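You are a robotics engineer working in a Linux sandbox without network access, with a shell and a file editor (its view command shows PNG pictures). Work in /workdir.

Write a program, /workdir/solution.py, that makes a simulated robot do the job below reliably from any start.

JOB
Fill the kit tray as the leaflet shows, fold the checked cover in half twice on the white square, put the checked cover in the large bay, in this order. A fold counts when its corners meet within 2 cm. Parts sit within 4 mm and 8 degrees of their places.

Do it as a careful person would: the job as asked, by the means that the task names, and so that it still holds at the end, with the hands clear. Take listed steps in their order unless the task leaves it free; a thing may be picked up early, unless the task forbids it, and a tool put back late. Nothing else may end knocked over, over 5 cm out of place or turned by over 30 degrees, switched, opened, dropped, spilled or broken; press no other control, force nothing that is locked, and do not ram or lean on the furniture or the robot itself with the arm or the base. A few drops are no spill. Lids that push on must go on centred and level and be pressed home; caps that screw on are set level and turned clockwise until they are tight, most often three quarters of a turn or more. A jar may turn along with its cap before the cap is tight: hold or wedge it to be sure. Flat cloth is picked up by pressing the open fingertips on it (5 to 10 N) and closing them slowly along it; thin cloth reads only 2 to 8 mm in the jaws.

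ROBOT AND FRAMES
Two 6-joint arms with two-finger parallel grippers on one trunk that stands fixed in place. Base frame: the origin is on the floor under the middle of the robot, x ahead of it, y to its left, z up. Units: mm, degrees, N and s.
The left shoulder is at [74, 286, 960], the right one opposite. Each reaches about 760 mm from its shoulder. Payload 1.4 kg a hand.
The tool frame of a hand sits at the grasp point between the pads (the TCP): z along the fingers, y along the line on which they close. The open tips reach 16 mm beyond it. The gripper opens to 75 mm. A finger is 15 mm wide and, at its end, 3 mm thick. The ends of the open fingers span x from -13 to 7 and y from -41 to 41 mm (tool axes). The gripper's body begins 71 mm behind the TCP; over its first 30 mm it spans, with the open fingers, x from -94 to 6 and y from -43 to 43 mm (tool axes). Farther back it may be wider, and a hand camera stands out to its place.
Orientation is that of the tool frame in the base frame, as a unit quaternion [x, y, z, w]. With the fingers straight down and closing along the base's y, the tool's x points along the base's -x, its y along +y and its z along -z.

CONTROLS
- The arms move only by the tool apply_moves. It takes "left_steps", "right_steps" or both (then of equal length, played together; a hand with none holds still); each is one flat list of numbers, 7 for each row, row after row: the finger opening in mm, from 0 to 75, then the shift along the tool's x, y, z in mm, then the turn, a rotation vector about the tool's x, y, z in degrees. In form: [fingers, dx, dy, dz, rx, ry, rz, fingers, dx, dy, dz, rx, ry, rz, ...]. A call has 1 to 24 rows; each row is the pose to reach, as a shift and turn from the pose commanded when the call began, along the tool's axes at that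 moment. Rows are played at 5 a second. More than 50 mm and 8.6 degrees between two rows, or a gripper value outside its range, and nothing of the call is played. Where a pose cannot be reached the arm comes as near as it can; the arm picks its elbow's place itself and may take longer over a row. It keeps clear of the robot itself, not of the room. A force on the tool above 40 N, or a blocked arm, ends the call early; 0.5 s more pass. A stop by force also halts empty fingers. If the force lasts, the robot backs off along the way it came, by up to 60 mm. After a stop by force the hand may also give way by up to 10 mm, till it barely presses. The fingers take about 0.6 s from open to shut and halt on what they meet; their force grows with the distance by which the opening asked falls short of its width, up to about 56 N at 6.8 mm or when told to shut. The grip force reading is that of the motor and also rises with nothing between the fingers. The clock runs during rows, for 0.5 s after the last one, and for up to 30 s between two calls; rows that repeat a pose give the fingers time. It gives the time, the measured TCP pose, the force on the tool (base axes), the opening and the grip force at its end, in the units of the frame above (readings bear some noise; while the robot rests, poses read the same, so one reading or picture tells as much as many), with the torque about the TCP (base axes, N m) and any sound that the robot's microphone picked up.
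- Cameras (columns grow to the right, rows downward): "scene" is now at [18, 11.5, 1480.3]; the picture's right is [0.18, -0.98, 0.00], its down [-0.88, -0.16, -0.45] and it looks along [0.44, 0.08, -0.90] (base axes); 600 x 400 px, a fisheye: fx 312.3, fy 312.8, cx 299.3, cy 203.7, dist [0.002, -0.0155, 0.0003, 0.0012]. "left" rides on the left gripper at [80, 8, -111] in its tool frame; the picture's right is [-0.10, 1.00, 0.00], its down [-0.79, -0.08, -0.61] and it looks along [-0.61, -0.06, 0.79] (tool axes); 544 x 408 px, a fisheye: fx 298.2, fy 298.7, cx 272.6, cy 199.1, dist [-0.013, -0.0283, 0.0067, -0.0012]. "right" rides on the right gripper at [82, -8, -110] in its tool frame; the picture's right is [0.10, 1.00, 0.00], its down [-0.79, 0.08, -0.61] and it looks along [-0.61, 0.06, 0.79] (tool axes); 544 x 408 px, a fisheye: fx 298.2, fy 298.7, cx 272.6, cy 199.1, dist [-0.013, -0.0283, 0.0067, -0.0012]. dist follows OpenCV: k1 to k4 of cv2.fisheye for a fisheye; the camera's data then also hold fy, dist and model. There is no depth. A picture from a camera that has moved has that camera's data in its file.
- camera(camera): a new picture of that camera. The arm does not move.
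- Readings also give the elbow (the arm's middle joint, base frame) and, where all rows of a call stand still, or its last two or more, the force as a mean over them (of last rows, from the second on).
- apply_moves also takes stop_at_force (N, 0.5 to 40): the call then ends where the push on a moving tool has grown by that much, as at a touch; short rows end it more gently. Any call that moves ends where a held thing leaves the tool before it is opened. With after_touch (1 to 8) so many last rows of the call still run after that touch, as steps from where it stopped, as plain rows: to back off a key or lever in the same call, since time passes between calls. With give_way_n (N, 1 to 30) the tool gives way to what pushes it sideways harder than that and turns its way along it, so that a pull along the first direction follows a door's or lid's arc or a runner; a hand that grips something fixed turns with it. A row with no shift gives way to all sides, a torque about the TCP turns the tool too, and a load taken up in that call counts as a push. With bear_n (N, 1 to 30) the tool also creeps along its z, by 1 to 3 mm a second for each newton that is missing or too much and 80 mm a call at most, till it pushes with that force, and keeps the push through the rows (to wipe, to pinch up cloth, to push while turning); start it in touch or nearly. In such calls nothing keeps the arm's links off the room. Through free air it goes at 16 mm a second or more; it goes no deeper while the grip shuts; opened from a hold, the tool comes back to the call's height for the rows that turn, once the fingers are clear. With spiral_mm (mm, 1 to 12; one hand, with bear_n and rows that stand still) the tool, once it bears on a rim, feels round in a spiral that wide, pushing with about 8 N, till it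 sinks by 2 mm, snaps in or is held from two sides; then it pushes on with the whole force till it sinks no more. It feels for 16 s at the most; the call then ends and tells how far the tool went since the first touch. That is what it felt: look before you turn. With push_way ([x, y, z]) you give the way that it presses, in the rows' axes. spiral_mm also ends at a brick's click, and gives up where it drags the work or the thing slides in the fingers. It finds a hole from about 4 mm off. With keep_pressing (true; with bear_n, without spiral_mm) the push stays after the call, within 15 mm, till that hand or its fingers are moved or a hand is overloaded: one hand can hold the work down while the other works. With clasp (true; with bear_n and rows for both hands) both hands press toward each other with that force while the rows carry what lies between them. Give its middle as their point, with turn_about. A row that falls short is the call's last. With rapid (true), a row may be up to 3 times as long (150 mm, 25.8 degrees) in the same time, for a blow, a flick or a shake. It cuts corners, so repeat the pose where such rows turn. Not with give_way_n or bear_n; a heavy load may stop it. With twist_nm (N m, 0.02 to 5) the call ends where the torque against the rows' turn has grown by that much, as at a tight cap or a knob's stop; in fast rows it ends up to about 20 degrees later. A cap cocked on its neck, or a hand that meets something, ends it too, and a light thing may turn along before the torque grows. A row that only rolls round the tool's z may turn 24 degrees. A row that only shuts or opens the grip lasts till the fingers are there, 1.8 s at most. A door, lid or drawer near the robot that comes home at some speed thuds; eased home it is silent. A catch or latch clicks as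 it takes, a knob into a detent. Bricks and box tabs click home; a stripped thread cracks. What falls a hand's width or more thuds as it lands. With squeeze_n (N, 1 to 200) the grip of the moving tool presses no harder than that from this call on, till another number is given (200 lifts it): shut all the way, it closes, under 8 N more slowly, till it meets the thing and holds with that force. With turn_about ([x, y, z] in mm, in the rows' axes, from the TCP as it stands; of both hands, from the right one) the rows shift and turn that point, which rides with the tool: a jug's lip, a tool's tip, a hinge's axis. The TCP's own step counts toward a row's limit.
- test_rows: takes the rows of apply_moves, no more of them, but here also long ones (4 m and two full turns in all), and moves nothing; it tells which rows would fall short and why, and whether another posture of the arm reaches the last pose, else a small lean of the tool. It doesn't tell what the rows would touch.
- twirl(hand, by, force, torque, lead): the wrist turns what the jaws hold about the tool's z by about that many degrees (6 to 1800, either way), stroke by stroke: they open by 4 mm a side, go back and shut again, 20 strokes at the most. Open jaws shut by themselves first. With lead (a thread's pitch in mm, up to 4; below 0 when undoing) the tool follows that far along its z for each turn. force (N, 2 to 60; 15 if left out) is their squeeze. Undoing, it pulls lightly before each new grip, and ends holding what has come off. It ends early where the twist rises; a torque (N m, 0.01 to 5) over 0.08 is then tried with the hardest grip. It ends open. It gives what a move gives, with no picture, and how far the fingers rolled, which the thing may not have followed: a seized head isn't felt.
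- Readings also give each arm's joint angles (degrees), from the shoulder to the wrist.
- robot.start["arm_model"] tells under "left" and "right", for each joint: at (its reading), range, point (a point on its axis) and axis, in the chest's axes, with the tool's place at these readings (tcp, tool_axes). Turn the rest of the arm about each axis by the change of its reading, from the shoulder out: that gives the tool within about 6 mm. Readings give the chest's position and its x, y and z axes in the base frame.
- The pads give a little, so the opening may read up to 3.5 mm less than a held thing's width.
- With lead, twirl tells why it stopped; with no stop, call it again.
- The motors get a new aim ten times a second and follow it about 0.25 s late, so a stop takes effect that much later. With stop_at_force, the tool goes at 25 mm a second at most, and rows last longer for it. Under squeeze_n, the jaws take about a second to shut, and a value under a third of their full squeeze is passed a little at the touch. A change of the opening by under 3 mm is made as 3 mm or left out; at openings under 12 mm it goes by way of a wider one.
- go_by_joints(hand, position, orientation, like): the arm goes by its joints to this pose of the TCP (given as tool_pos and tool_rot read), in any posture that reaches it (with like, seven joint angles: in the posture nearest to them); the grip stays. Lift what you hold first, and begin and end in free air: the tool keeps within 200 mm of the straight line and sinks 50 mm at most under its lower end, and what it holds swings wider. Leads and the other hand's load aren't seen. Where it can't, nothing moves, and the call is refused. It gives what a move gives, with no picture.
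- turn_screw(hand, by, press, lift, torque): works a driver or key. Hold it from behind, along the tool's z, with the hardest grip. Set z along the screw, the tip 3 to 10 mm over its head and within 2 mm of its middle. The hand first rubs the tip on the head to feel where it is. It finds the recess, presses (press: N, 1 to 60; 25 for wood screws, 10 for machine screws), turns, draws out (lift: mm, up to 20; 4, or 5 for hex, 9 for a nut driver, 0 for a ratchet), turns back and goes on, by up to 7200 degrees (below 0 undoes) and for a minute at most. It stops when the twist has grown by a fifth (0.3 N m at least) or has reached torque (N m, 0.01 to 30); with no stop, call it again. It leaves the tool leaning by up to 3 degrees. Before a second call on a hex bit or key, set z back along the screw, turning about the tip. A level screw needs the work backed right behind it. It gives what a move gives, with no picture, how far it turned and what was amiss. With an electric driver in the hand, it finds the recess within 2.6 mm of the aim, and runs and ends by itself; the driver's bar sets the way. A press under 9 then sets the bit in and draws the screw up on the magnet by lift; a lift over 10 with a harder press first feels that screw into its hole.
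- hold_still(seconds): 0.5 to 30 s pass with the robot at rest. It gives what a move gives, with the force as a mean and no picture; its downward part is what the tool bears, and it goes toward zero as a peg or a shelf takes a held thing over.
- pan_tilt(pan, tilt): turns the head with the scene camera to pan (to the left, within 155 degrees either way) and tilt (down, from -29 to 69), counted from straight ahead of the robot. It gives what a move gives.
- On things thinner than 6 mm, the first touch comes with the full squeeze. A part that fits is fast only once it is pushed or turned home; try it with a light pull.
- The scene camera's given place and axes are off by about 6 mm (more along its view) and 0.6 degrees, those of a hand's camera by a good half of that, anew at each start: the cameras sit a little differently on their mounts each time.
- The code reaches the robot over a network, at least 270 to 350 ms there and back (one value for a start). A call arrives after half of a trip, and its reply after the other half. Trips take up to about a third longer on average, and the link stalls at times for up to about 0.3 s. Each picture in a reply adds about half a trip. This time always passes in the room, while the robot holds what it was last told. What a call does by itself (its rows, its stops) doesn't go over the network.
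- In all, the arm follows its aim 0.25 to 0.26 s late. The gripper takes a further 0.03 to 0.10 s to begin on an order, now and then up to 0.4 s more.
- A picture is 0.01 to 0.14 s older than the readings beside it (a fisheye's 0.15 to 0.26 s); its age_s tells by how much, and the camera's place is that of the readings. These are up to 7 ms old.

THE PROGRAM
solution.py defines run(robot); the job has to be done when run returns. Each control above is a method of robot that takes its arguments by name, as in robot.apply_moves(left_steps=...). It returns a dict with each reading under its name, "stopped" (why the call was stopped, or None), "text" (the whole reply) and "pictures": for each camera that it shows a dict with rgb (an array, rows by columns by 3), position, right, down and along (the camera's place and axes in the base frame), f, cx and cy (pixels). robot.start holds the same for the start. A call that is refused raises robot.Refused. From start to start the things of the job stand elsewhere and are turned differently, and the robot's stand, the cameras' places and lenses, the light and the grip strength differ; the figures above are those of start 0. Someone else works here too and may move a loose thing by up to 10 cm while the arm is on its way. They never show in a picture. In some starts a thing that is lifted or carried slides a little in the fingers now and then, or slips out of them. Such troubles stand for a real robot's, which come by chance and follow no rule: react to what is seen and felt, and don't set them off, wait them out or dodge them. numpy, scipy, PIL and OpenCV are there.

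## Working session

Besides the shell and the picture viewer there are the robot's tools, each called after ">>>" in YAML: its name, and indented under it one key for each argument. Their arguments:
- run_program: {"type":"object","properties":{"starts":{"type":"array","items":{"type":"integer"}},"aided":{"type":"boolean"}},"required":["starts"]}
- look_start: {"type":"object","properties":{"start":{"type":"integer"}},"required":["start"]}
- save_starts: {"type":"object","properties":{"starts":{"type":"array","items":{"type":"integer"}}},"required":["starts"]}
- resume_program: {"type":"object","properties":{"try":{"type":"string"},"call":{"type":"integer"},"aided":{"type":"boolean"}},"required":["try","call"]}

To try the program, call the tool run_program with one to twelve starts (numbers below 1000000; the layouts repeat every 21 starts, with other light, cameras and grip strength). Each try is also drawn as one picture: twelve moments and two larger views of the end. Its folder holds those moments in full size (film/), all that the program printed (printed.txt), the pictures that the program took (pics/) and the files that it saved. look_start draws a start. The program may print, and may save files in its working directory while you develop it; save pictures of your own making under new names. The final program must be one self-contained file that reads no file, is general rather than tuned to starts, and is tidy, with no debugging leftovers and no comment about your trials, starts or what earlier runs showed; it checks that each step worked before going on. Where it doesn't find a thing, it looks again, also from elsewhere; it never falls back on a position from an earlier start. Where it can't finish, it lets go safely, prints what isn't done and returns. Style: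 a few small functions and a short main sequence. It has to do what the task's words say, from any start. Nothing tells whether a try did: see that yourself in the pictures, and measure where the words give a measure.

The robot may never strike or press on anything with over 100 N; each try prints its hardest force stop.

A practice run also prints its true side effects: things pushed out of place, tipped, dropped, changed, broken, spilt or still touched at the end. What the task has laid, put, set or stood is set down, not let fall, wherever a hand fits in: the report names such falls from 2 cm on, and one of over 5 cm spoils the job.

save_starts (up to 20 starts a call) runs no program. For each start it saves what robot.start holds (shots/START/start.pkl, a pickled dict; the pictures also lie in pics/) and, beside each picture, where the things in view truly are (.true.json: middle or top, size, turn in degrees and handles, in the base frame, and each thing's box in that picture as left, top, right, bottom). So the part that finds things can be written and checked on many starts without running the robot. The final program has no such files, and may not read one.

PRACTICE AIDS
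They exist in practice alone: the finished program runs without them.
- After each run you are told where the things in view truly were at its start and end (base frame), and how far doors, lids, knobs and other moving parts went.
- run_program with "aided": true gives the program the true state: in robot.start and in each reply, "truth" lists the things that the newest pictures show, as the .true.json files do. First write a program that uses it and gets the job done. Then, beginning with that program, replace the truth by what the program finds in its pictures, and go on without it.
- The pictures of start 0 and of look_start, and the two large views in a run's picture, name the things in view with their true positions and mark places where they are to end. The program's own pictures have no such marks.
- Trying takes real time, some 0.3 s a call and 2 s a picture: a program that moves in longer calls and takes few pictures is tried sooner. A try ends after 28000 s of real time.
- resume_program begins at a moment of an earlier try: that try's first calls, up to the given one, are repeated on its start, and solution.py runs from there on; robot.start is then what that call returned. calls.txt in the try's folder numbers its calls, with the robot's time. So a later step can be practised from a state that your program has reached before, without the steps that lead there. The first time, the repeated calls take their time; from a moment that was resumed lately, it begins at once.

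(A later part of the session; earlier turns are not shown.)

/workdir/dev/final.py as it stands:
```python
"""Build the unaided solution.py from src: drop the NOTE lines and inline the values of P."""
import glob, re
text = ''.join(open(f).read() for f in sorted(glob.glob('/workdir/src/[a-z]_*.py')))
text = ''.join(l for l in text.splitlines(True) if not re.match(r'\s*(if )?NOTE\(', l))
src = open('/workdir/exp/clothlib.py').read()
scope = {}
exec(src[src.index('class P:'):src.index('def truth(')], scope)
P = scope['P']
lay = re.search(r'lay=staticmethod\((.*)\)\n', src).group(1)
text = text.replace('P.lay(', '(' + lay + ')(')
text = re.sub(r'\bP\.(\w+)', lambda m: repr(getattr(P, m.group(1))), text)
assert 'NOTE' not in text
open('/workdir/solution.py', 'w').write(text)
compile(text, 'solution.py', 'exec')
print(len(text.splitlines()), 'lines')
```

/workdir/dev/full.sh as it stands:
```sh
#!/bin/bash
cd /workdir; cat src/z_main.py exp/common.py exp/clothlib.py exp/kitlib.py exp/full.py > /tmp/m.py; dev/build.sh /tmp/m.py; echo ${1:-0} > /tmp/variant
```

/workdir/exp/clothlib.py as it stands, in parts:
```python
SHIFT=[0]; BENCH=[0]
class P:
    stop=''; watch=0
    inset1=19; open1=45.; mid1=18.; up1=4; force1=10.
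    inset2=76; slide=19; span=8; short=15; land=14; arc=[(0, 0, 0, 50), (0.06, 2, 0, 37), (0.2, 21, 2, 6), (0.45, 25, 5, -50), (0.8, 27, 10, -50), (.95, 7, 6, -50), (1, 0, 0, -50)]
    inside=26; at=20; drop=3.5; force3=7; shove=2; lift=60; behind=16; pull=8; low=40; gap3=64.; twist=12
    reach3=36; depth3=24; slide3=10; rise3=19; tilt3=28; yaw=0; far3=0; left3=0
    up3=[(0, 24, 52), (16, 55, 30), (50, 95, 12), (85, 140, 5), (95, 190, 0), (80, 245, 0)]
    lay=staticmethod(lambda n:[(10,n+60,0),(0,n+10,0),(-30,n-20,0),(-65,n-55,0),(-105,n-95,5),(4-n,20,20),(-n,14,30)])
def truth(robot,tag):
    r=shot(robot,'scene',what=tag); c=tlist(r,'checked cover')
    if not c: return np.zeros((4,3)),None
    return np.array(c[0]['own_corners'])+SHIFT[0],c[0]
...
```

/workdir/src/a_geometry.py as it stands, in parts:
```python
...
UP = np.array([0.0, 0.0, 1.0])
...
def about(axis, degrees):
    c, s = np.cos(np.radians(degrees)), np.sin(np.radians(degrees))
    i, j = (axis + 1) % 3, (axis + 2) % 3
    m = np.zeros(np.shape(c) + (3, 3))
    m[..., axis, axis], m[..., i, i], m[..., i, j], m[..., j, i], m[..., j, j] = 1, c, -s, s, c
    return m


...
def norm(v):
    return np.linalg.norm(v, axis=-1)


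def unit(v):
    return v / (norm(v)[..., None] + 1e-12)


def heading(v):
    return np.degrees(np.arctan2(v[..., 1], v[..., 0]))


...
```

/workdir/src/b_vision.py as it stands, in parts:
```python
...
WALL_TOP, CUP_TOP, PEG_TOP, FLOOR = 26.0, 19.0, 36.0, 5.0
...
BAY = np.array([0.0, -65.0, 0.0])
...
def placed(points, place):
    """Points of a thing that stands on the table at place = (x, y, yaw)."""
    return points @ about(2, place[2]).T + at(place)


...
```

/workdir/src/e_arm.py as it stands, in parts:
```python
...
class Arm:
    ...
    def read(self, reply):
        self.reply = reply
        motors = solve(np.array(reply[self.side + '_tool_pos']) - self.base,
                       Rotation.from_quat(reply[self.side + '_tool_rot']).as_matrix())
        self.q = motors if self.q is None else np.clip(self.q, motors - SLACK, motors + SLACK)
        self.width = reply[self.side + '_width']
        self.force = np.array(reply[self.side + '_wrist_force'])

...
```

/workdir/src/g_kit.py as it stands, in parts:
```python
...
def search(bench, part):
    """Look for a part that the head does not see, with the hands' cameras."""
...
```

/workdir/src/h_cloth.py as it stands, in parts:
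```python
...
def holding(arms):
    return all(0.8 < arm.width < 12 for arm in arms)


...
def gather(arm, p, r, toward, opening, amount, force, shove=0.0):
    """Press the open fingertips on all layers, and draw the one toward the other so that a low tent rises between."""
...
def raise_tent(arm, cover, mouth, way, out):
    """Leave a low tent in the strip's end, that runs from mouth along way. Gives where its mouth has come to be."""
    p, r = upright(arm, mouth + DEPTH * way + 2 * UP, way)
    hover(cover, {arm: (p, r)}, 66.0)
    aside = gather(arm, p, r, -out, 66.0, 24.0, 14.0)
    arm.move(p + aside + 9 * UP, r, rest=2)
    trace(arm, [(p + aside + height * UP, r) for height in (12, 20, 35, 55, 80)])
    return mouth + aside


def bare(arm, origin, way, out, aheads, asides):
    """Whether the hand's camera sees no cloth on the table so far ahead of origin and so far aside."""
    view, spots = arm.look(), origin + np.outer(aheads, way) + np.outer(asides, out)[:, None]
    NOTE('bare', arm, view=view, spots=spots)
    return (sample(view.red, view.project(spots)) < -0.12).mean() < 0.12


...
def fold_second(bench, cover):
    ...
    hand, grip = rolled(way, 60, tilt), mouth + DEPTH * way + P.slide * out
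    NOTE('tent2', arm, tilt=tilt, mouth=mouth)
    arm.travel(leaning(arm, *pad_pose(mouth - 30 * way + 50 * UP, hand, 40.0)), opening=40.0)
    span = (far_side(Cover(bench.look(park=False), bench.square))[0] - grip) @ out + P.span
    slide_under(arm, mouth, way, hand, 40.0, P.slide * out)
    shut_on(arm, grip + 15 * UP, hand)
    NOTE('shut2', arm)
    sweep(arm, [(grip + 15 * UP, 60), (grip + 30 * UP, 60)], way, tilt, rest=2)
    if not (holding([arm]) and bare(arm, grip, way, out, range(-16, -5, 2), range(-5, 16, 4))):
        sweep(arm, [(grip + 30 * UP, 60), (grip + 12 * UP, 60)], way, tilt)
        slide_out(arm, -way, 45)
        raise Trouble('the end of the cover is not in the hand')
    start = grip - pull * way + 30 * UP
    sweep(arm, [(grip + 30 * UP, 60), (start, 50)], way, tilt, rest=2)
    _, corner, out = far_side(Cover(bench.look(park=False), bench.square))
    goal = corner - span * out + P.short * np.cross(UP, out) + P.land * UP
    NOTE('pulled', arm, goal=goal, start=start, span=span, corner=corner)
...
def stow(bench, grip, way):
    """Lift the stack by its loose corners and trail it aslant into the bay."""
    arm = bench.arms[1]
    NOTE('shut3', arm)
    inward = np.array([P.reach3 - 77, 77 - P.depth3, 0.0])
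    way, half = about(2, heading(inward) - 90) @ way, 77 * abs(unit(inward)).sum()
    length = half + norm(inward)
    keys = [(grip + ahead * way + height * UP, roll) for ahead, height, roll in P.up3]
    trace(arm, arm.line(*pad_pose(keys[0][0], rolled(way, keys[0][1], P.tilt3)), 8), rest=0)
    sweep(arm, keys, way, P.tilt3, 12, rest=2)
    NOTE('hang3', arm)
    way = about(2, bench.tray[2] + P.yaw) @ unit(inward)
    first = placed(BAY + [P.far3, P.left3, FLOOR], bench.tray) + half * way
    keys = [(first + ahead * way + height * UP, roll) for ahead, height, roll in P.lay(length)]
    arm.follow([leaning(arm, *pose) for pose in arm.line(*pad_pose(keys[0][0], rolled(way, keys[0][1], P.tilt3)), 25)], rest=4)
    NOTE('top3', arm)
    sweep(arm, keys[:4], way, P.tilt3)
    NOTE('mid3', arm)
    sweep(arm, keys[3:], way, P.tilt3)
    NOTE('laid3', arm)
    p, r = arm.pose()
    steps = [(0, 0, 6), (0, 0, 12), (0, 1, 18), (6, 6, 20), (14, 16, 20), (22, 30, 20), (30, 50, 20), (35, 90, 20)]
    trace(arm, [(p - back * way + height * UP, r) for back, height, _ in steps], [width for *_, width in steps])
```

View /workdir/m1.png

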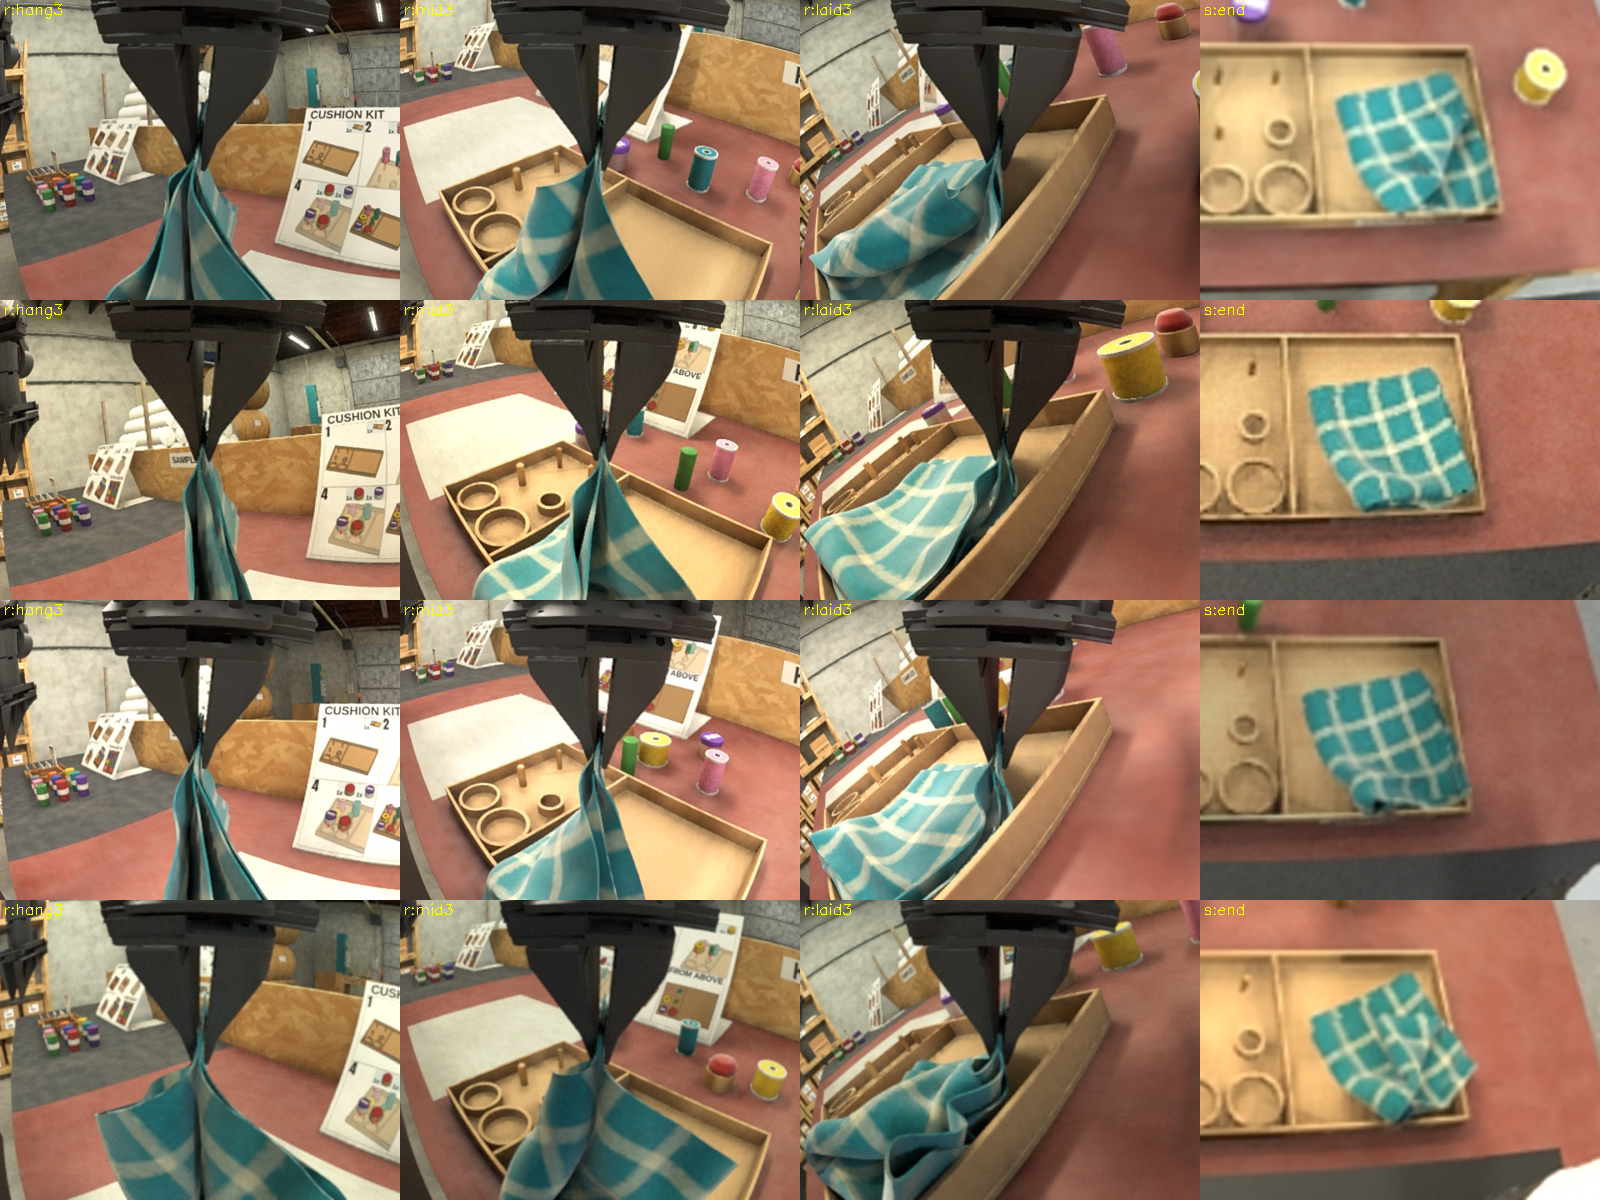

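View /workdir/m.png

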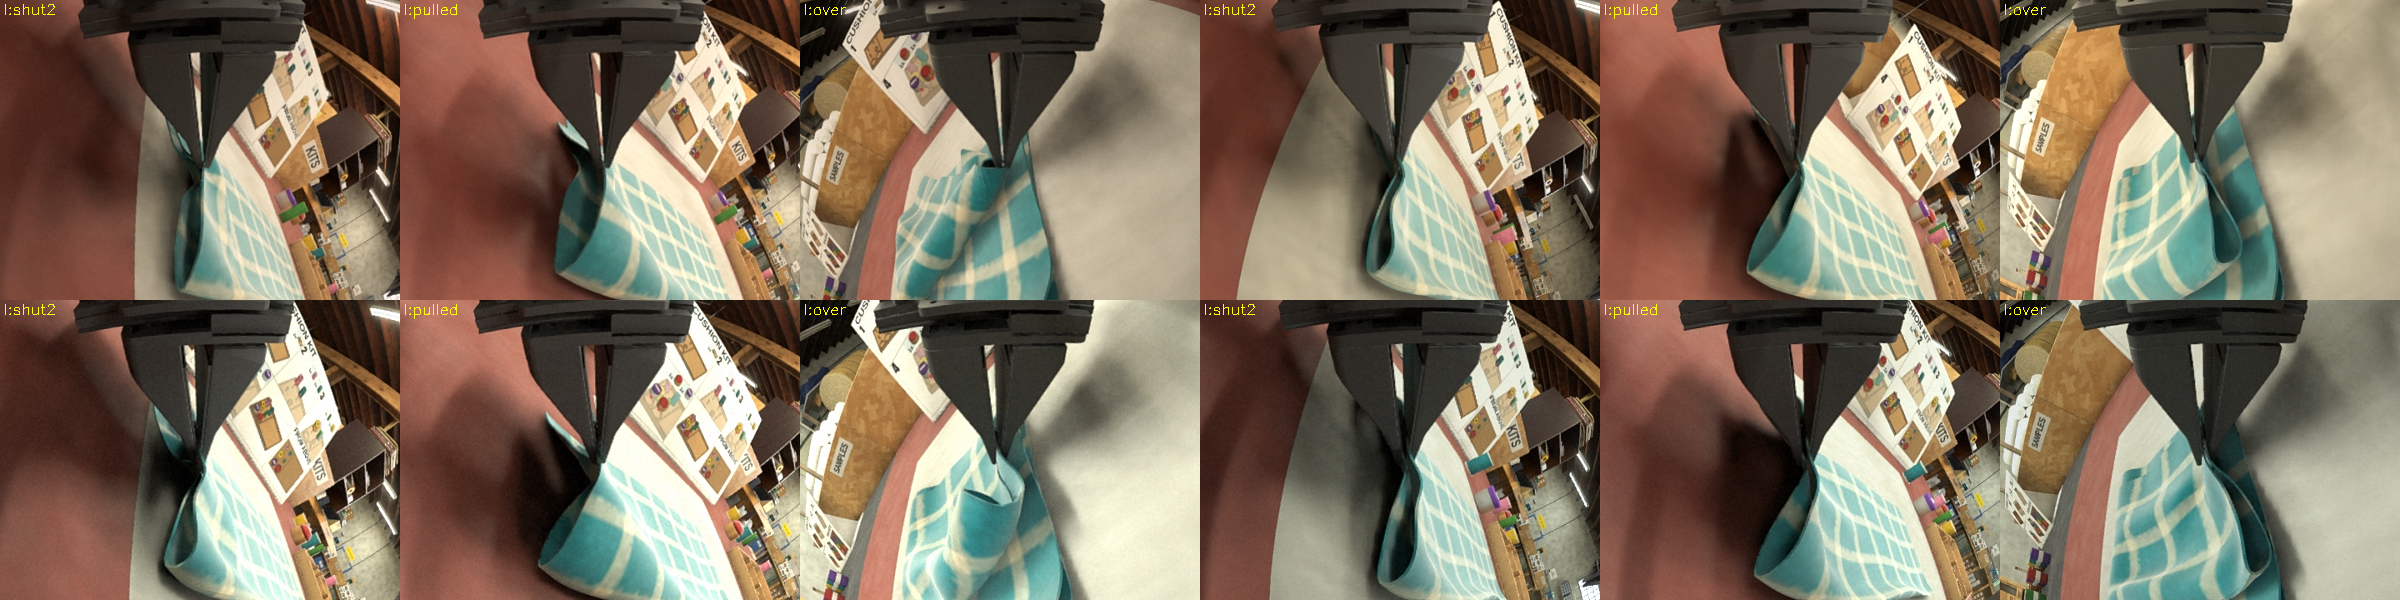

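```bash
cd /workdir; python3 - <<'EOF'
p='/workdir/src/h_cloth.py'; s=open(p).read()
s=s.replace("gather(arm, p, r, -out, 66.0, 24.0, 14.0)","gather(arm, p, r, -out, 66.0, 24.0, P.force2)")
s=s.replace("    if not (holding([arm]) and bare(arm, grip","    if not (arm.width > P.thick2 and bare(arm, grip")
s=s.replace("    inward = np.array([P.reach3 - 77, 77 - P.depth3, 0.0])\n","    inward = np.array(P.inward)\n")
s=s.replace('''    way, half = about(2, heading(inward) - 90) @ way, 77 * abs(unit(inward)).sum()
    length = half + norm(inward)
''','''    way = about(2, heading(inward) - 90) @ way
''')
s=s.replace('''    first = placed(BAY + [P.far3, P.left3, FLOOR], bench.tray) + half * way
    keys = [(first + ahead * way + height * UP, roll) for ahead, height, roll in P.lay(length)]
''','''    last = placed(BAY + [P.far3, P.left3, FLOOR], bench.tray)
    keys = [(last + ahead * way + height * UP, roll) for ahead, height, roll in P.lay]
''')
open(p,'w').write(s)
p='/workdir/exp/clothlib.py'; s=open(p).read()
a=s.index('class P:'); b=s.index('def truth(')
s=s[:a]+'''class P:
    stop=''; watch=0
    inset1=19; open1=45.; mid1=18.; up1=4; force1=10.
    force2=22.; thick2=2.1; inset2=62; slide=0; span=10; short=12; land=14; arc=[(0, 0, 0, 50), (0.06, 2, 0, 37), (0.2, 21, 2, 6), (0.45, 25, 5, -50), (0.8, 27, 10, -50), (.95, 7, 6, -50), (1, 0, 0, -50)]
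    inside=26; at=20; drop=3.5; force3=7; shove=2; lift=60; behind=16; pull=8; low=40; gap3=64.; twist=12
    reach3=44; depth3=26; slide3=10; rise3=19; tilt3=28; yaw=-12; far3=42; left3=-48; inward=[-41,53,0.]
    up3=[(0, 24, 52), (16, 55, 30), (50, 95, 12), (85, 140, 5), (95, 190, 0), (80, 245, 0)]
    lay=[(185,235,0),(175,185,0),(145,155,0),(110,120,0),(70,80,5),(4,20,20),(0,14,30)]
'''+s[b:]
open(p,'w').write(s)
p='/workdir/dev/final.py'; s=open(p).read()
s=s.replace('''lay = re.search(r'lay=staticmethod\\((.*)\\)\\n', src).group(1)
text = text.replace('P.lay(', '(' + lay + ')(')
''','')
open(p,'w').write(s)
EOF
python3 dev/final.py; dev/full.sh
```

```text
1828 lines
2072 solution.py
```

>>> run_program:
  starts: [24,25,26,27,28,31,33,34,35,36,37,39]
  aided: true

```text
start 24: the program ran to its end; ended at 467 s after 209 calls; force stops 0; side effects: none; picture: runs/158_start24/film.png
truly, at the start (base frame, mm): thread spool middle [481.0, -314.0, 768.0], turned 117.0 degrees; thread spool middle [351.0, -341.0, 768.0], turned -93.0 degrees; braid reel middle [497.0, -222.0, 760.0], turned -147.0 degrees; needle tube middle [494.0, 17.0, 769.0], turned -82.0 degrees; button tin middle [566.0, -44.0, 760.0], turned 125.0 degrees; pincushion middle [588.0, -196.0, 763.0], turned -35.0 degrees; checked cover middle [403.0, 288.0, 741.0], its own corners [[196.0, 367.0, 741.0], [320.0, 92.0, 742.0], [599.0, 211.0, 741.0], [475.0, 487.0, 741.0]], 100% lying open; white square top [385.0, 240.0, 740.0], turned -90.0 degrees; large bay top [325.0, -190.0, 745.0], turned -90.0 degrees; kit tray middle [325.0, -125.0, 758.0], turned -90.0 degrees
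truly, at the end (base frame, mm): thread spool middle [481.0, -314.0, 768.0], turned 117.0 degrees; thread spool middle [351.0, -341.0, 768.0], turned -93.0 degrees; braid reel middle [497.0, -222.0, 760.0], turned -147.0 degrees; needle tube middle [494.0, 17.0, 769.0], turned -82.0 degrees; button tin middle [566.0, -44.0, 760.0], turned 125.0 degrees; pincushion middle [588.0, -196.0, 763.0], turned -35.0 degrees; checked cover middle [342.0, -201.0, 751.0], its own corners [[416.0, -262.0, 757.0], [420.0, -258.0, 755.0], [420.0, -259.0, 761.0], [413.0, -265.0, 754.0]], 26% lying open; white square top [385.0, 240.0, 740.0], turned -90.0 degrees; large bay top [325.0, -190.0, 745.0], turned -90.0 degrees
=> [[0, 1], [-4, -3], [-7, -6]] max 12 top 38 open 0.26 in bay [[80, 73, 11], [-67, 40, 10], [-43, -93, 18], [95, -69, 16]]

start 25: the program ran to its end; ended at 451 s after 208 calls; force stops 0; side effects: none; picture: runs/158_start25/film.png
truly, at the start (base frame, mm): thread spool middle [523.0, -292.0, 768.0], turned -153.0 degrees; thread spool middle [686.0, 64.0, 768.0], turned -165.0 degrees; braid reel middle [451.0, -308.0, 760.0], turned -159.0 degrees; needle tube middle [566.0, 32.0, 769.0], turned 108.0 degrees; button tin middle [634.0, -149.0, 760.0], turned -76.0 degrees; pincushion middle [674.0, -22.0, 763.0], turned -1.0 degrees; checked cover middle [513.0, 308.0, 741.0], its own corners [[335.0, 440.0, 741.0], [380.0, 141.0, 742.0], [681.0, 181.0, 741.0], [636.0, 480.0, 741.0]], 100% lying open; white square top [485.0, 290.0, 740.0], turned -90.0 degrees; large bay top [425.0, -140.0, 745.0], turned -90.0 degrees; kit tray middle [425.0, -75.0, 758.0], turned -90.0 degrees
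truly, at the end (base frame, mm): thread spool middle [523.0, -292.0, 768.0], turned -153.0 degrees; thread spool middle [686.0, 64.0, 768.0], turned -165.0 degrees; braid reel middle [451.0, -308.0, 760.0], turned -159.0 degrees; needle tube middle [566.0, 32.0, 769.0], turned 108.0 degrees; button tin middle [634.0, -149.0, 760.0], turned -76.0 degrees; pincushion middle [674.0, -22.0, 763.0], turned -1.0 degrees; checked cover middle [439.0, -157.0, 751.0], its own corners [[515.0, -221.0, 750.0], [516.0, -221.0, 746.0], [514.0, -226.0, 746.0], [512.0, -226.0, 748.0]], 26% lying open; white square top [485.0, 290.0, 740.0], turned -90.0 degrees; large bay top [425.0, -140.0, 745.0], turned -90.0 degrees
=> [[2, 5], [1, 5], [-2, 0]] max 7 top 39 open 0.26 in bay [[81, 63, 8], [-67, 43, 11], [-41, -90, 32], [89, -86, 1]]

start 26: the program ran to its end; ended at 411 s after 195 calls; force stops 0; side effects: none; picture: runs/158_start26/film.png
truly, at the start (base frame, mm): thread spool middle [564.0, -360.0, 768.0], turned 134.0 degrees; thread spool middle [559.0, -236.0, 768.0], turned -39.0 degrees; braid reel middle [644.0, -432.0, 760.0], turned 81.0 degrees; needle tube middle [513.0, -106.0, 769.0], turned -49.0 degrees; button tin middle [588.0, -77.0, 760.0], turned 104.0 degrees; pincushion middle [765.0, -247.0, 763.0], turned 34.0 degrees; checked cover middle [454.0, 188.0, 741.0], its own corners [[263.0, 300.0, 741.0], [340.0, 8.0, 742.0], [635.0, 80.0, 741.0], [557.0, 372.0, 741.0]], 100% lying open; white square top [435.0, 140.0, 740.0], turned -90.0 degrees; large bay top [375.0, -290.0, 745.0], turned -90.0 degrees; kit tray middle [375.0, -225.0, 758.0], turned -90.0 degrees
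truly, at the end (base frame, mm): thread spool middle [564.0, -360.0, 768.0], turned 134.0 degrees; thread spool middle [559.0, -236.0, 768.0], turned -39.0 degrees; braid reel middle [644.0, -432.0, 760.0], turned 81.0 degrees; needle tube middle [513.0, -106.0, 769.0], turned -49.0 degrees; button tin middle [588.0, -77.0, 760.0], turned 104.0 degrees; pincushion middle [765.0, -247.0, 763.0], turned 34.0 degrees; checked cover middle [387.0, -310.0, 751.0], its own corners [[469.0, -367.0, 752.0], [470.0, -361.0, 748.0], [470.0, -364.0, 749.0], [469.0, -369.0, 750.0]], 25% lying open; white square top [435.0, 140.0, 740.0], turned -90.0 degrees; large bay top [375.0, -290.0, 745.0], turned -90.0 degrees; fabric roll middle [380.0, 905.0, 775.0], turned -90.0 degrees; fabric roll middle [455.0, 905.0, 775.0], turned -90.0 degrees; fabric roll middle [380.0, 980.0, 775.0], turned -90.0 degrees
=> [[0, 3], [-1, -3], [-1, -5]] max 8 top 40 open 0.25 in bay [[73, 68, 11], [-66, 32, 11], [-43, -94, 25], [94, -79, 5]]

start 27: the program ran to its end; ended at 504 s after 244 calls; force stops 0; side effects: none; picture: runs/158_start27/film.png
truly, at the start (base frame, mm): thread spool middle [559.0, -211.0, 768.0], turned 42.0 degrees; thread spool middle [596.0, -299.0, 768.0], turned 110.0 degrees; braid reel middle [437.0, -420.0, 760.0], turned 155.0 degrees; needle tube middle [599.0, -129.0, 769.0], turned -178.0 degrees; button tin middle [521.0, -84.0, 760.0], turned 73.0 degrees; pincushion middle [697.0, -375.0, 763.0], turned 1.0 degrees; checked cover middle [417.0, 197.0, 741.0], its own corners [[264.0, 358.0, 741.0], [257.0, 56.0, 742.0], [560.0, 42.0, 741.0], [568.0, 345.0, 741.0]], 100% lying open; white square top [435.0, 190.0, 740.0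], turned -90.0 degrees; large bay top [375.0, -240.0, 745.0], turned -90.0 degrees; kit tray middle [375.0, -175.0, 758.0], turned -90.0 degrees
truly, at the end (base frame, mm): thread spool middle [559.0, -211.0, 768.0], turned 42.0 degrees; thread spool middle [596.0, -299.0, 768.0], turned 110.0 degrees; braid reel middle [437.0, -420.0, 760.0], turned 155.0 degrees; needle tube middle [599.0, -129.0, 769.0], turned -178.0 degrees; button tin middle [521.0, -84.0, 760.0], turned 73.0 degrees; pincushion middle [697.0, -375.0, 763.0], turned 1.0 degrees; checked cover middle [373.0, -247.0, 752.0], its own corners [[455.0, -303.0, 746.0], [440.0, -316.0, 746.0], [440.0, -318.0, 748.0], [434.0, -317.0, 749.0]], 26% lying open; white square top [435.0, 190.0, 740.0], turned -90.0 degrees; large bay top [375.0, -240.0, 745.0], turned -90.0 degrees; fabric roll middle [380.0, 955.0, 775.0], turned -90.0 degrees
Looking again: the end of the cover is not in the hand.
Looking again: the end of the cover is not in the hand.
=> [[0, 2], [15, 15], [-6, 1]] max 25 top 29 open 0.26 in bay [[65, 71, 2], [-83, 48, 17], [-48, -90, 2], [80, -63, 1]]

start 28: the program ran to its end; ended at 431 s after 193 calls; force stops 0; side effects: none; picture: runs/158_start28/film.png
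truly, at the start (base frame, mm): thread spool middle [545.0, -240.0, 768.0], turned 30.0 degrees; thread spool middle [466.0, -67.0, 768.0], turned -92.0 degrees; braid reel middle [522.0, -318.0, 760.0], turned -162.0 degrees; needle tube middle [520.0, -160.0, 769.0], turned -40.0 degrees; button tin middle [519.0, 18.0, 760.0], turned -72.0 degrees; pincushion middle [534.0, -73.0, 763.0], turned 84.0 degrees; checked cover middle [419.0, 254.0, 741.0], its own corners [[271.0, 419.0, 741.0], [255.0, 118.0, 742.0], [557.0, 95.0, 741.0], [574.0, 397.0, 741.0]], 100% lying open; white square top [385.0, 240.0, 740.0], turned -90.0 degrees; large bay top [325.0, -190.0, 745.0], turned -90.0 degrees; kit tray middle [325.0, -125.0, 758.0], turned -90.0 degrees
truly, at the end (base frame, mm): thread spool middle [545.0, -240.0, 768.0], turned 30.0 degrees; thread spool middle [466.0, -67.0, 768.0], turned -92.0 degrees; braid reel middle [522.0, -318.0, 760.0], turned -162.0 degrees; needle tube middle [520.0, -160.0, 769.0], turned -40.0 degrees; button tin middle [519.0, 18.0, 760.0], turned -72.0 degrees; pincushion middle [534.0, -73.0, 763.0], turned 84.0 degrees; checked cover middle [345.0, -200.0, 754.0], its own corners [[407.0, -268.0, 752.0], [413.0, -271.0, 746.0], [409.0, -278.0, 747.0], [408.0, -274.0, 750.0]], 24% lying open; white square top [385.0, 240.0, 740.0], turned -90.0 degrees; large bay top [325.0, -190.0, 745.0], turned -90.0 degrees
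=> [[4, 7], [-2, 10], [-1, 4]] max 11 top 49 open 0.24 in bay [[84, 65, 1], [-64, 43, 17], [-9, -93, 1], [84, -88, 2]]

start 31: the program ran to its end; ended at 437 s after 197 calls; force stops 0; side effects: none; picture: runs/158_start31/film.png
truly, at the start (base frame, mm): thread spool middle [523.0, -179.0, 768.0], turned 141.0 degrees; thread spool middle [434.0, -399.0, 768.0], turned -3.0 degrees; braid reel middle [660.0, -300.0, 760.0], turned -13.0 degrees; needle tube middle [541.0, -315.0, 769.0], turned -135.0 degrees; button tin middle [729.0, -153.0, 760.0], turned 75.0 degrees; pincushion middle [511.0, -82.0, 763.0], turned 45.0 degrees; checked cover middle [354.0, 256.0, 741.0], its own corners [[176.0, 388.0, 741.0], [221.0, 90.0, 742.0], [522.0, 128.0, 741.0], [477.0, 428.0, 741.0]], 100% lying open; white square top [385.0, 240.0, 740.0], turned -90.0 degrees; large bay top [325.0, -190.0, 745.0], turned -90.0 degrees; kit tray middle [325.0, -125.0, 758.0], turned -90.0 degrees; leaflet middle [705.0, 157.0, 873.0], turned -94.0 degrees
truly, at the end (base frame, mm): thread spool middle [523.0, -179.0, 768.0], turned 141.0 degrees; thread spool middle [434.0, -399.0, 768.0], turned -3.0 degrees; braid reel middle [660.0, -300.0, 760.0], turned -13.0 degrees; needle tube middle [541.0, -315.0, 769.0], turned -135.0 degrees; button tin middle [729.0, -153.0, 760.0], turned 75.0 degrees; pincushion middle [511.0, -82.0, 763.0], turned 45.0 degrees; checked cover middle [337.0, -206.0, 752.0], its own corners [[418.0, -257.0, 762.0], [420.0, -256.0, 757.0], [420.0, -259.0, 763.0], [415.0, -262.0, 760.0]], 26% lying open; white square top [385.0, 240.0, 740.0], turned -90.0 degrees; large bay top [325.0, -190.0, 745.0], turned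 -90.0 degrees
=> [[0, 3], [-2, 2], [-5, -3]] max 8 top 41 open 0.26 in bay [[64, 74, 7], [-77, 22, 22], [-27, -97, 27], [95, -69, 18]]

start 33: the program ran to its end; ended at 474 s after 212 calls; force stops 0; side effects: none; picture: runs/158_start33/film.png
truly, at the start (base frame, mm): thread spool middle [482.0, -73.0, 768.0], turned -90.0 degrees; thread spool middle [503.0, -225.0, 768.0], turned 7.0 degrees; braid reel middle [632.0, -142.0, 760.0], turned -75.0 degrees; needle tube middle [544.0, -22.0, 769.0], turned -77.0 degrees; button tin middle [561.0, 100.0, 760.0], turned -158.0 degrees; pincushion middle [397.0, -339.0, 763.0], turned 174.0 degrees; checked cover middle [375.0, 312.0, 741.0], its own corners [[264.0, 503.0, 741.0], [188.0, 211.0, 742.0], [480.0, 128.0, 741.0], [556.0, 421.0, 741.0]], 100% lying open; white square top [385.0, 290.0, 740.0], turned -90.0 degrees; large bay top [325.0, -140.0, 745.0], turned -90.0 degrees; kit tray middle [325.0, -75.0, 758.0], turned -90.0 degrees
truly, at the end (base frame, mm): thread spool middle [482.0, -73.0, 768.0], turned -90.0 degrees; thread spool middle [503.0, -225.0, 768.0], turned 7.0 degrees; braid reel middle [632.0, -142.0, 760.0], turned -75.0 degrees; needle tube middle [544.0, -22.0, 769.0], turned -77.0 degrees; button tin middle [561.0, 100.0, 760.0], turned -158.0 degrees; pincushion middle [397.0, -339.0, 763.0], turned 174.0 degrees; checked cover middle [330.0, -144.0, 751.0], its own corners [[395.0, -213.0, 750.0], [420.0, -190.0, 764.0], [419.0, -196.0, 765.0], [386.0, -217.0, 746.0]], 29% lying open; white square top [385.0, 290.0, 740.0], turned -90.0 degrees; large bay top [325.0, -140.0, 745.0], turned -90.0 degrees
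Looking again: not all layers of the cover came up.
=> [[1, 6], [-24, -17], [-33, -21]] max 47 top 30 open 0.29 in bay [[72, 76, 5], [-79, 55, 17], [-74, -68, 19], [94, -56, 20]]

start 34: the program ran to its end; ended at 497 s after 228 calls; force stops 0; side effects: none; picture: runs/158_start34/film.png
truly, at the start (base frame, mm): thread spool middle [576.0, -208.0, 768.0], turned 178.0 degrees; thread spool middle [577.0, -469.0, 768.0], turned 55.0 degrees; braid reel middle [551.0, -365.0, 760.0], turned -5.0 degrees; needle tube middle [566.0, -61.0, 769.0], turned 155.0 degrees; button tin middle [493.0, -71.0, 760.0], turned -162.0 degrees; pincushion middle [519.0, -291.0, 763.0], turned -70.0 degrees; checked cover middle [400.0, 197.0, 741.0], its own corners [[204.0, 300.0, 741.0], [294.0, 12.0, 742.0], [586.0, 97.0, 741.0], [495.0, 386.0, 741.0]], 100% lying open; white square top [385.0, 140.0, 740.0], turned -90.0 degrees; large bay top [325.0, -290.0, 745.0], turned -90.0 degrees; kit tray middle [325.0, -225.0, 758.0], turned -90.0 degrees; leaflet middle [726.0, -28.0, 873.0], turned -90.0 degrees
truly, at the end (base frame, mm): thread spool middle [576.0, -208.0, 768.0], turned 178.0 degrees; thread spool middle [577.0, -469.0, 768.0], turned 55.0 degrees; braid reel middle [551.0, -365.0, 760.0], turned -5.0 degrees; needle tube middle [566.0, -61.0, 769.0], turned 155.0 degrees; button tin middle [472.0, -130.0, 760.0], turned -162.0 degrees; pincushion middle [519.0, -291.0, 763.0], turned -70.0 degrees; checked cover middle [359.0, 148.0, 747.0], its own corners [[400.0, 57.0, 746.0], [439.0, 121.0, 741.0], [452.0, 91.0, 741.0], [395.0, 119.0, 744.0]], 28% lying open; white square top [385.0, 140.0, 740.0], turned -90.0 degrees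; large bay top [325.0, -290.0, 745.0], turned -90.0 degrees; fabric roll middle [405.0, 905.0, 775.0], turned -90.0 degrees; fabric roll middle [480.0, 905.0, 775.0], turned -90.0 degrees
Looking again: the end of the cover is not in the hand.
Looking again: the end of the cover is not in the hand.
Looking again: not all layers of the cover came up.
STOPPED the cover does not lie in the bay

start 35: the program ran to its end; ended at 521 s after 244 calls; force stops 0; side effects: none; picture: runs/158_start35/film.png
truly, at the start (base frame, mm): thread spool middle [512.0, -164.0, 768.0], turned 8.0 degrees; thread spool middle [484.0, -247.0, 768.0], turned -179.0 degrees; braid reel middle [485.0, -346.0, 760.0], turned 19.0 degrees; needle tube middle [562.0, 44.0, 769.0], turned 70.0 degrees; button tin middle [489.0, -38.0, 760.0], turned 89.0 degrees; pincushion middle [632.0, -165.0, 763.0], turned -41.0 degrees; checked cover middle [362.0, 239.0, 741.0], its own corners [[199.0, 389.0, 741.0], [212.0, 87.0, 742.0], [516.0, 95.0, 741.0], [502.0, 397.0, 741.0]], 100% lying open; white square top [385.0, 240.0, 740.0], turned -90.0 degrees; large bay top [325.0, -190.0, 745.0], turned -90.0 degrees; kit tray middle [325.0, -125.0, 758.0], turned -90.0 degrees; leaflet middle [737.0, 99.0, 873.0], turned -93.0 degrees
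truly, at the end (base frame, mm): thread spool middle [512.0, -164.0, 768.0], turned 8.0 degrees; thread spool middle [484.0, -247.0, 768.0], turned -179.0 degrees; braid reel middle [485.0, -346.0, 760.0], turned 19.0 degrees; needle tube middle [562.0, 44.0, 769.0], turned 70.0 degrees; button tin middle [489.0, -38.0, 760.0], turned 89.0 degrees; pincushion middle [632.0, -165.0, 763.0], turned -41.0 degrees; checked cover middle [332.0, -207.0, 751.0], its own corners [[409.0, -273.0, 749.0], [408.0, -270.0, 746.0], [405.0, -274.0, 747.0], [408.0, -276.0, 748.0]], 26% lying open; white square top [385.0, 240.0, 740.0], turned -90.0 degrees; large bay top [325.0, -190.0, 745.0], turned -90.0 degrees
Looking again: the end of the cover is not in the hand.
Looking again: the end of the cover is not in the hand.
=> [[3, 4], [4, 1], [3, -2]] max 6 top 39 open 0.26 in bay [[73, 62, 10], [-75, 44, 13], [-64, -87, 16], [83, -86, 3]]

start 36: the program ran to its end; ended at 420 s after 194 calls; force stops 1, the hardest at 40 N; side effects: none; picture: runs/158_start36/film.png
truly, at the start (base frame, mm): thread spool middle [575.0, 6.0, 768.0], turned -128.0 degrees; thread spool middle [543.0, -182.0, 768.0], turned -87.0 degrees; braid reel middle [477.0, -296.0, 760.0], turned 78.0 degrees; needle tube middle [478.0, -146.0, 769.0], turned -86.0 degrees; button tin middle [474.0, 31.0, 760.0], turned 103.0 degrees; pincushion middle [560.0, -336.0, 763.0], turned -59.0 degrees; checked cover middle [420.0, 261.0, 741.0], its own corners [[296.0, 445.0, 741.0], [239.0, 148.0, 742.0], [535.0, 85.0, 741.0], [593.0, 382.0, 741.0]], 100% lying open; white square top [385.0, 240.0, 740.0], turned -90.0 degrees; large bay top [325.0, -190.0, 745.0], turned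 -90.0 degrees; kit tray middle [325.0, -125.0, 758.0], turned -90.0 degrees; leaflet middle [729.0, 125.0, 873.0], turned -90.0 degrees
truly, at the end (base frame, mm): thread spool middle [575.0, 6.0, 768.0], turned -128.0 degrees; thread spool middle [543.0, -182.0, 768.0], turned -87.0 degrees; braid reel middle [477.0, -296.0, 760.0], turned 78.0 degrees; needle tube middle [478.0, -146.0, 769.0], turned -86.0 degrees; button tin middle [487.0, -21.0, 760.0], turned 102.0 degrees; pincushion middle [560.0, -336.0, 763.0], turned -59.0 degrees; checked cover middle [339.0, -207.0, 753.0], its own corners [[412.0, -265.0, 750.0], [418.0, -269.0, 746.0], [412.0, -276.0, 747.0], [407.0, -271.0, 749.0]], 25% lying open; white square top [385.0, 240.0, 740.0], turned -90.0 degrees; large bay top [325.0, -190.0, 745.0], turned -90.0 degrees
=> [[6, 7], [0, 11], [-5, 5]] max 12 top 43 open 0.25 in bay [[71, 66, 2], [-75, 27, 18], [-14, -104, 29], [93, -79, 1]]

start 37: the program ran to its end; ended at 439 s after 192 calls; force stops 0; side effects: none; picture: runs/158_start37/film.png
truly, at the start (base frame, mm): thread spool middle [468.0, -37.0, 768.0], turned -177.0 degrees; thread spool middle [509.0, -231.0, 768.0], turned 2.0 degrees; braid reel middle [520.0, -125.0, 760.0], turned 38.0 degrees; needle tube middle [456.0, -121.0, 769.0], turned -6.0 degrees; button tin middle [607.0, -194.0, 760.0], turned -27.0 degrees; pincushion middle [562.0, -27.0, 763.0], turned -43.0 degrees; checked cover middle [371.0, 209.0, 741.0], its own corners [[185.0, 329.0, 741.0], [249.0, 34.0, 742.0], [547.0, 93.0, 741.0], [482.0, 389.0, 741.0]], 100% lying open; white square top [385.0, 190.0, 740.0], turned -90.0 degrees; large bay top [325.0, -240.0, 745.0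], turned -90.0 degrees; kit tray middle [325.0, -175.0, 758.0], turned -90.0 degrees; leaflet middle [726.0, 82.0, 873.0], turned -88.0 degrees
truly, at the end (base frame, mm): thread spool middle [468.0, -37.0, 768.0], turned -177.0 degrees; thread spool middle [509.0, -231.0, 768.0], turned 2.0 degrees; braid reel middle [520.0, -125.0, 760.0], turned 38.0 degrees; needle tube middle [456.0, -121.0, 769.0], turned -6.0 degrees; button tin middle [607.0, -194.0, 760.0], turned -27.0 degrees; pincushion middle [562.0, -27.0, 763.0], turned -43.0 degrees; checked cover middle [329.0, -254.0, 752.0], its own corners [[403.0, -321.0, 750.0], [405.0, -316.0, 746.0], [406.0, -319.0, 747.0], [402.0, -322.0, 748.0]], 26% lying open; white square top [385.0, 190.0, 740.0], turned -90.0 degrees; large bay top [325.0, -240.0, 745.0], turned -90.0 degrees; fabric roll middle [405.0, 955.0, 775.0], turned -90.0 degrees
=> [[-1, 3], [-3, -2], [-4, -3]] max 7 top 43 open 0.26 in bay [[70, 65, 12], [-72, 44, 13], [-64, -93, 15], [81, -79, 2]]

start 39: the program ran to its end; ended at 406 s after 193 calls; force stops 0; side effects: none; picture: runs/158_start39/film.png
truly, at the start (base frame, mm): thread spool middle [492.0, -81.0, 768.0], turned -149.0 degrees; thread spool middle [416.0, -393.0, 768.0], turned -9.0 degrees; braid reel middle [519.0, -397.0, 760.0], turned 139.0 degrees; needle tube middle [565.0, -177.0, 769.0], turned -17.0 degrees; button tin middle [507.0, -241.0, 760.0], turned -75.0 degrees; pincushion middle [735.0, -129.0, 763.0], turned -29.0 degrees; checked cover middle [409.0, 201.0, 741.0], its own corners [[212.0, 303.0, 741.0], [304.0, 16.0, 742.0], [595.0, 102.0, 741.0], [503.0, 390.0, 741.0]], 100% lying open; white square top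 [385.0, 190.0, 740.0], turned -90.0 degrees; large bay top [325.0, -240.0, 745.0], turned -90.0 degrees; kit tray middle [325.0, -175.0, 758.0], turned -90.0 degrees
truly, at the end (base frame, mm): thread spool middle [492.0, -81.0, 768.0], turned -149.0 degrees; thread spool middle [416.0, -393.0, 768.0], turned -9.0 degrees; braid reel middle [519.0, -397.0, 760.0], turned 139.0 degrees; needle tube middle [565.0, -177.0, 769.0], turned -17.0 degrees; button tin middle [507.0, -241.0, 760.0], turned -75.0 degrees; pincushion middle [735.0, -129.0, 763.0], turned -29.0 degrees; checked cover middle [330.0, -253.0, 750.0], its own corners [[411.0, -309.0, 750.0], [417.0, -308.0, 746.0], [415.0, -312.0, 747.0], [407.0, -314.0, 749.0]], 27% lying open; white square top [385.0, 190.0, 740.0], turned -90.0 degrees; large bay top [325.0, -240.0, 745.0], turned -90.0 degrees; fabric roll middle [405.0, 955.0, 775.0], turned -90.0 degrees
=> [[2, 4], [-4, 3], [-8, -2]] max 12 top 30 open 0.27 in bay [[65, 74, 7], [-80, 38, 2], [-48, -94, 24], [90, -72, 2]]
```

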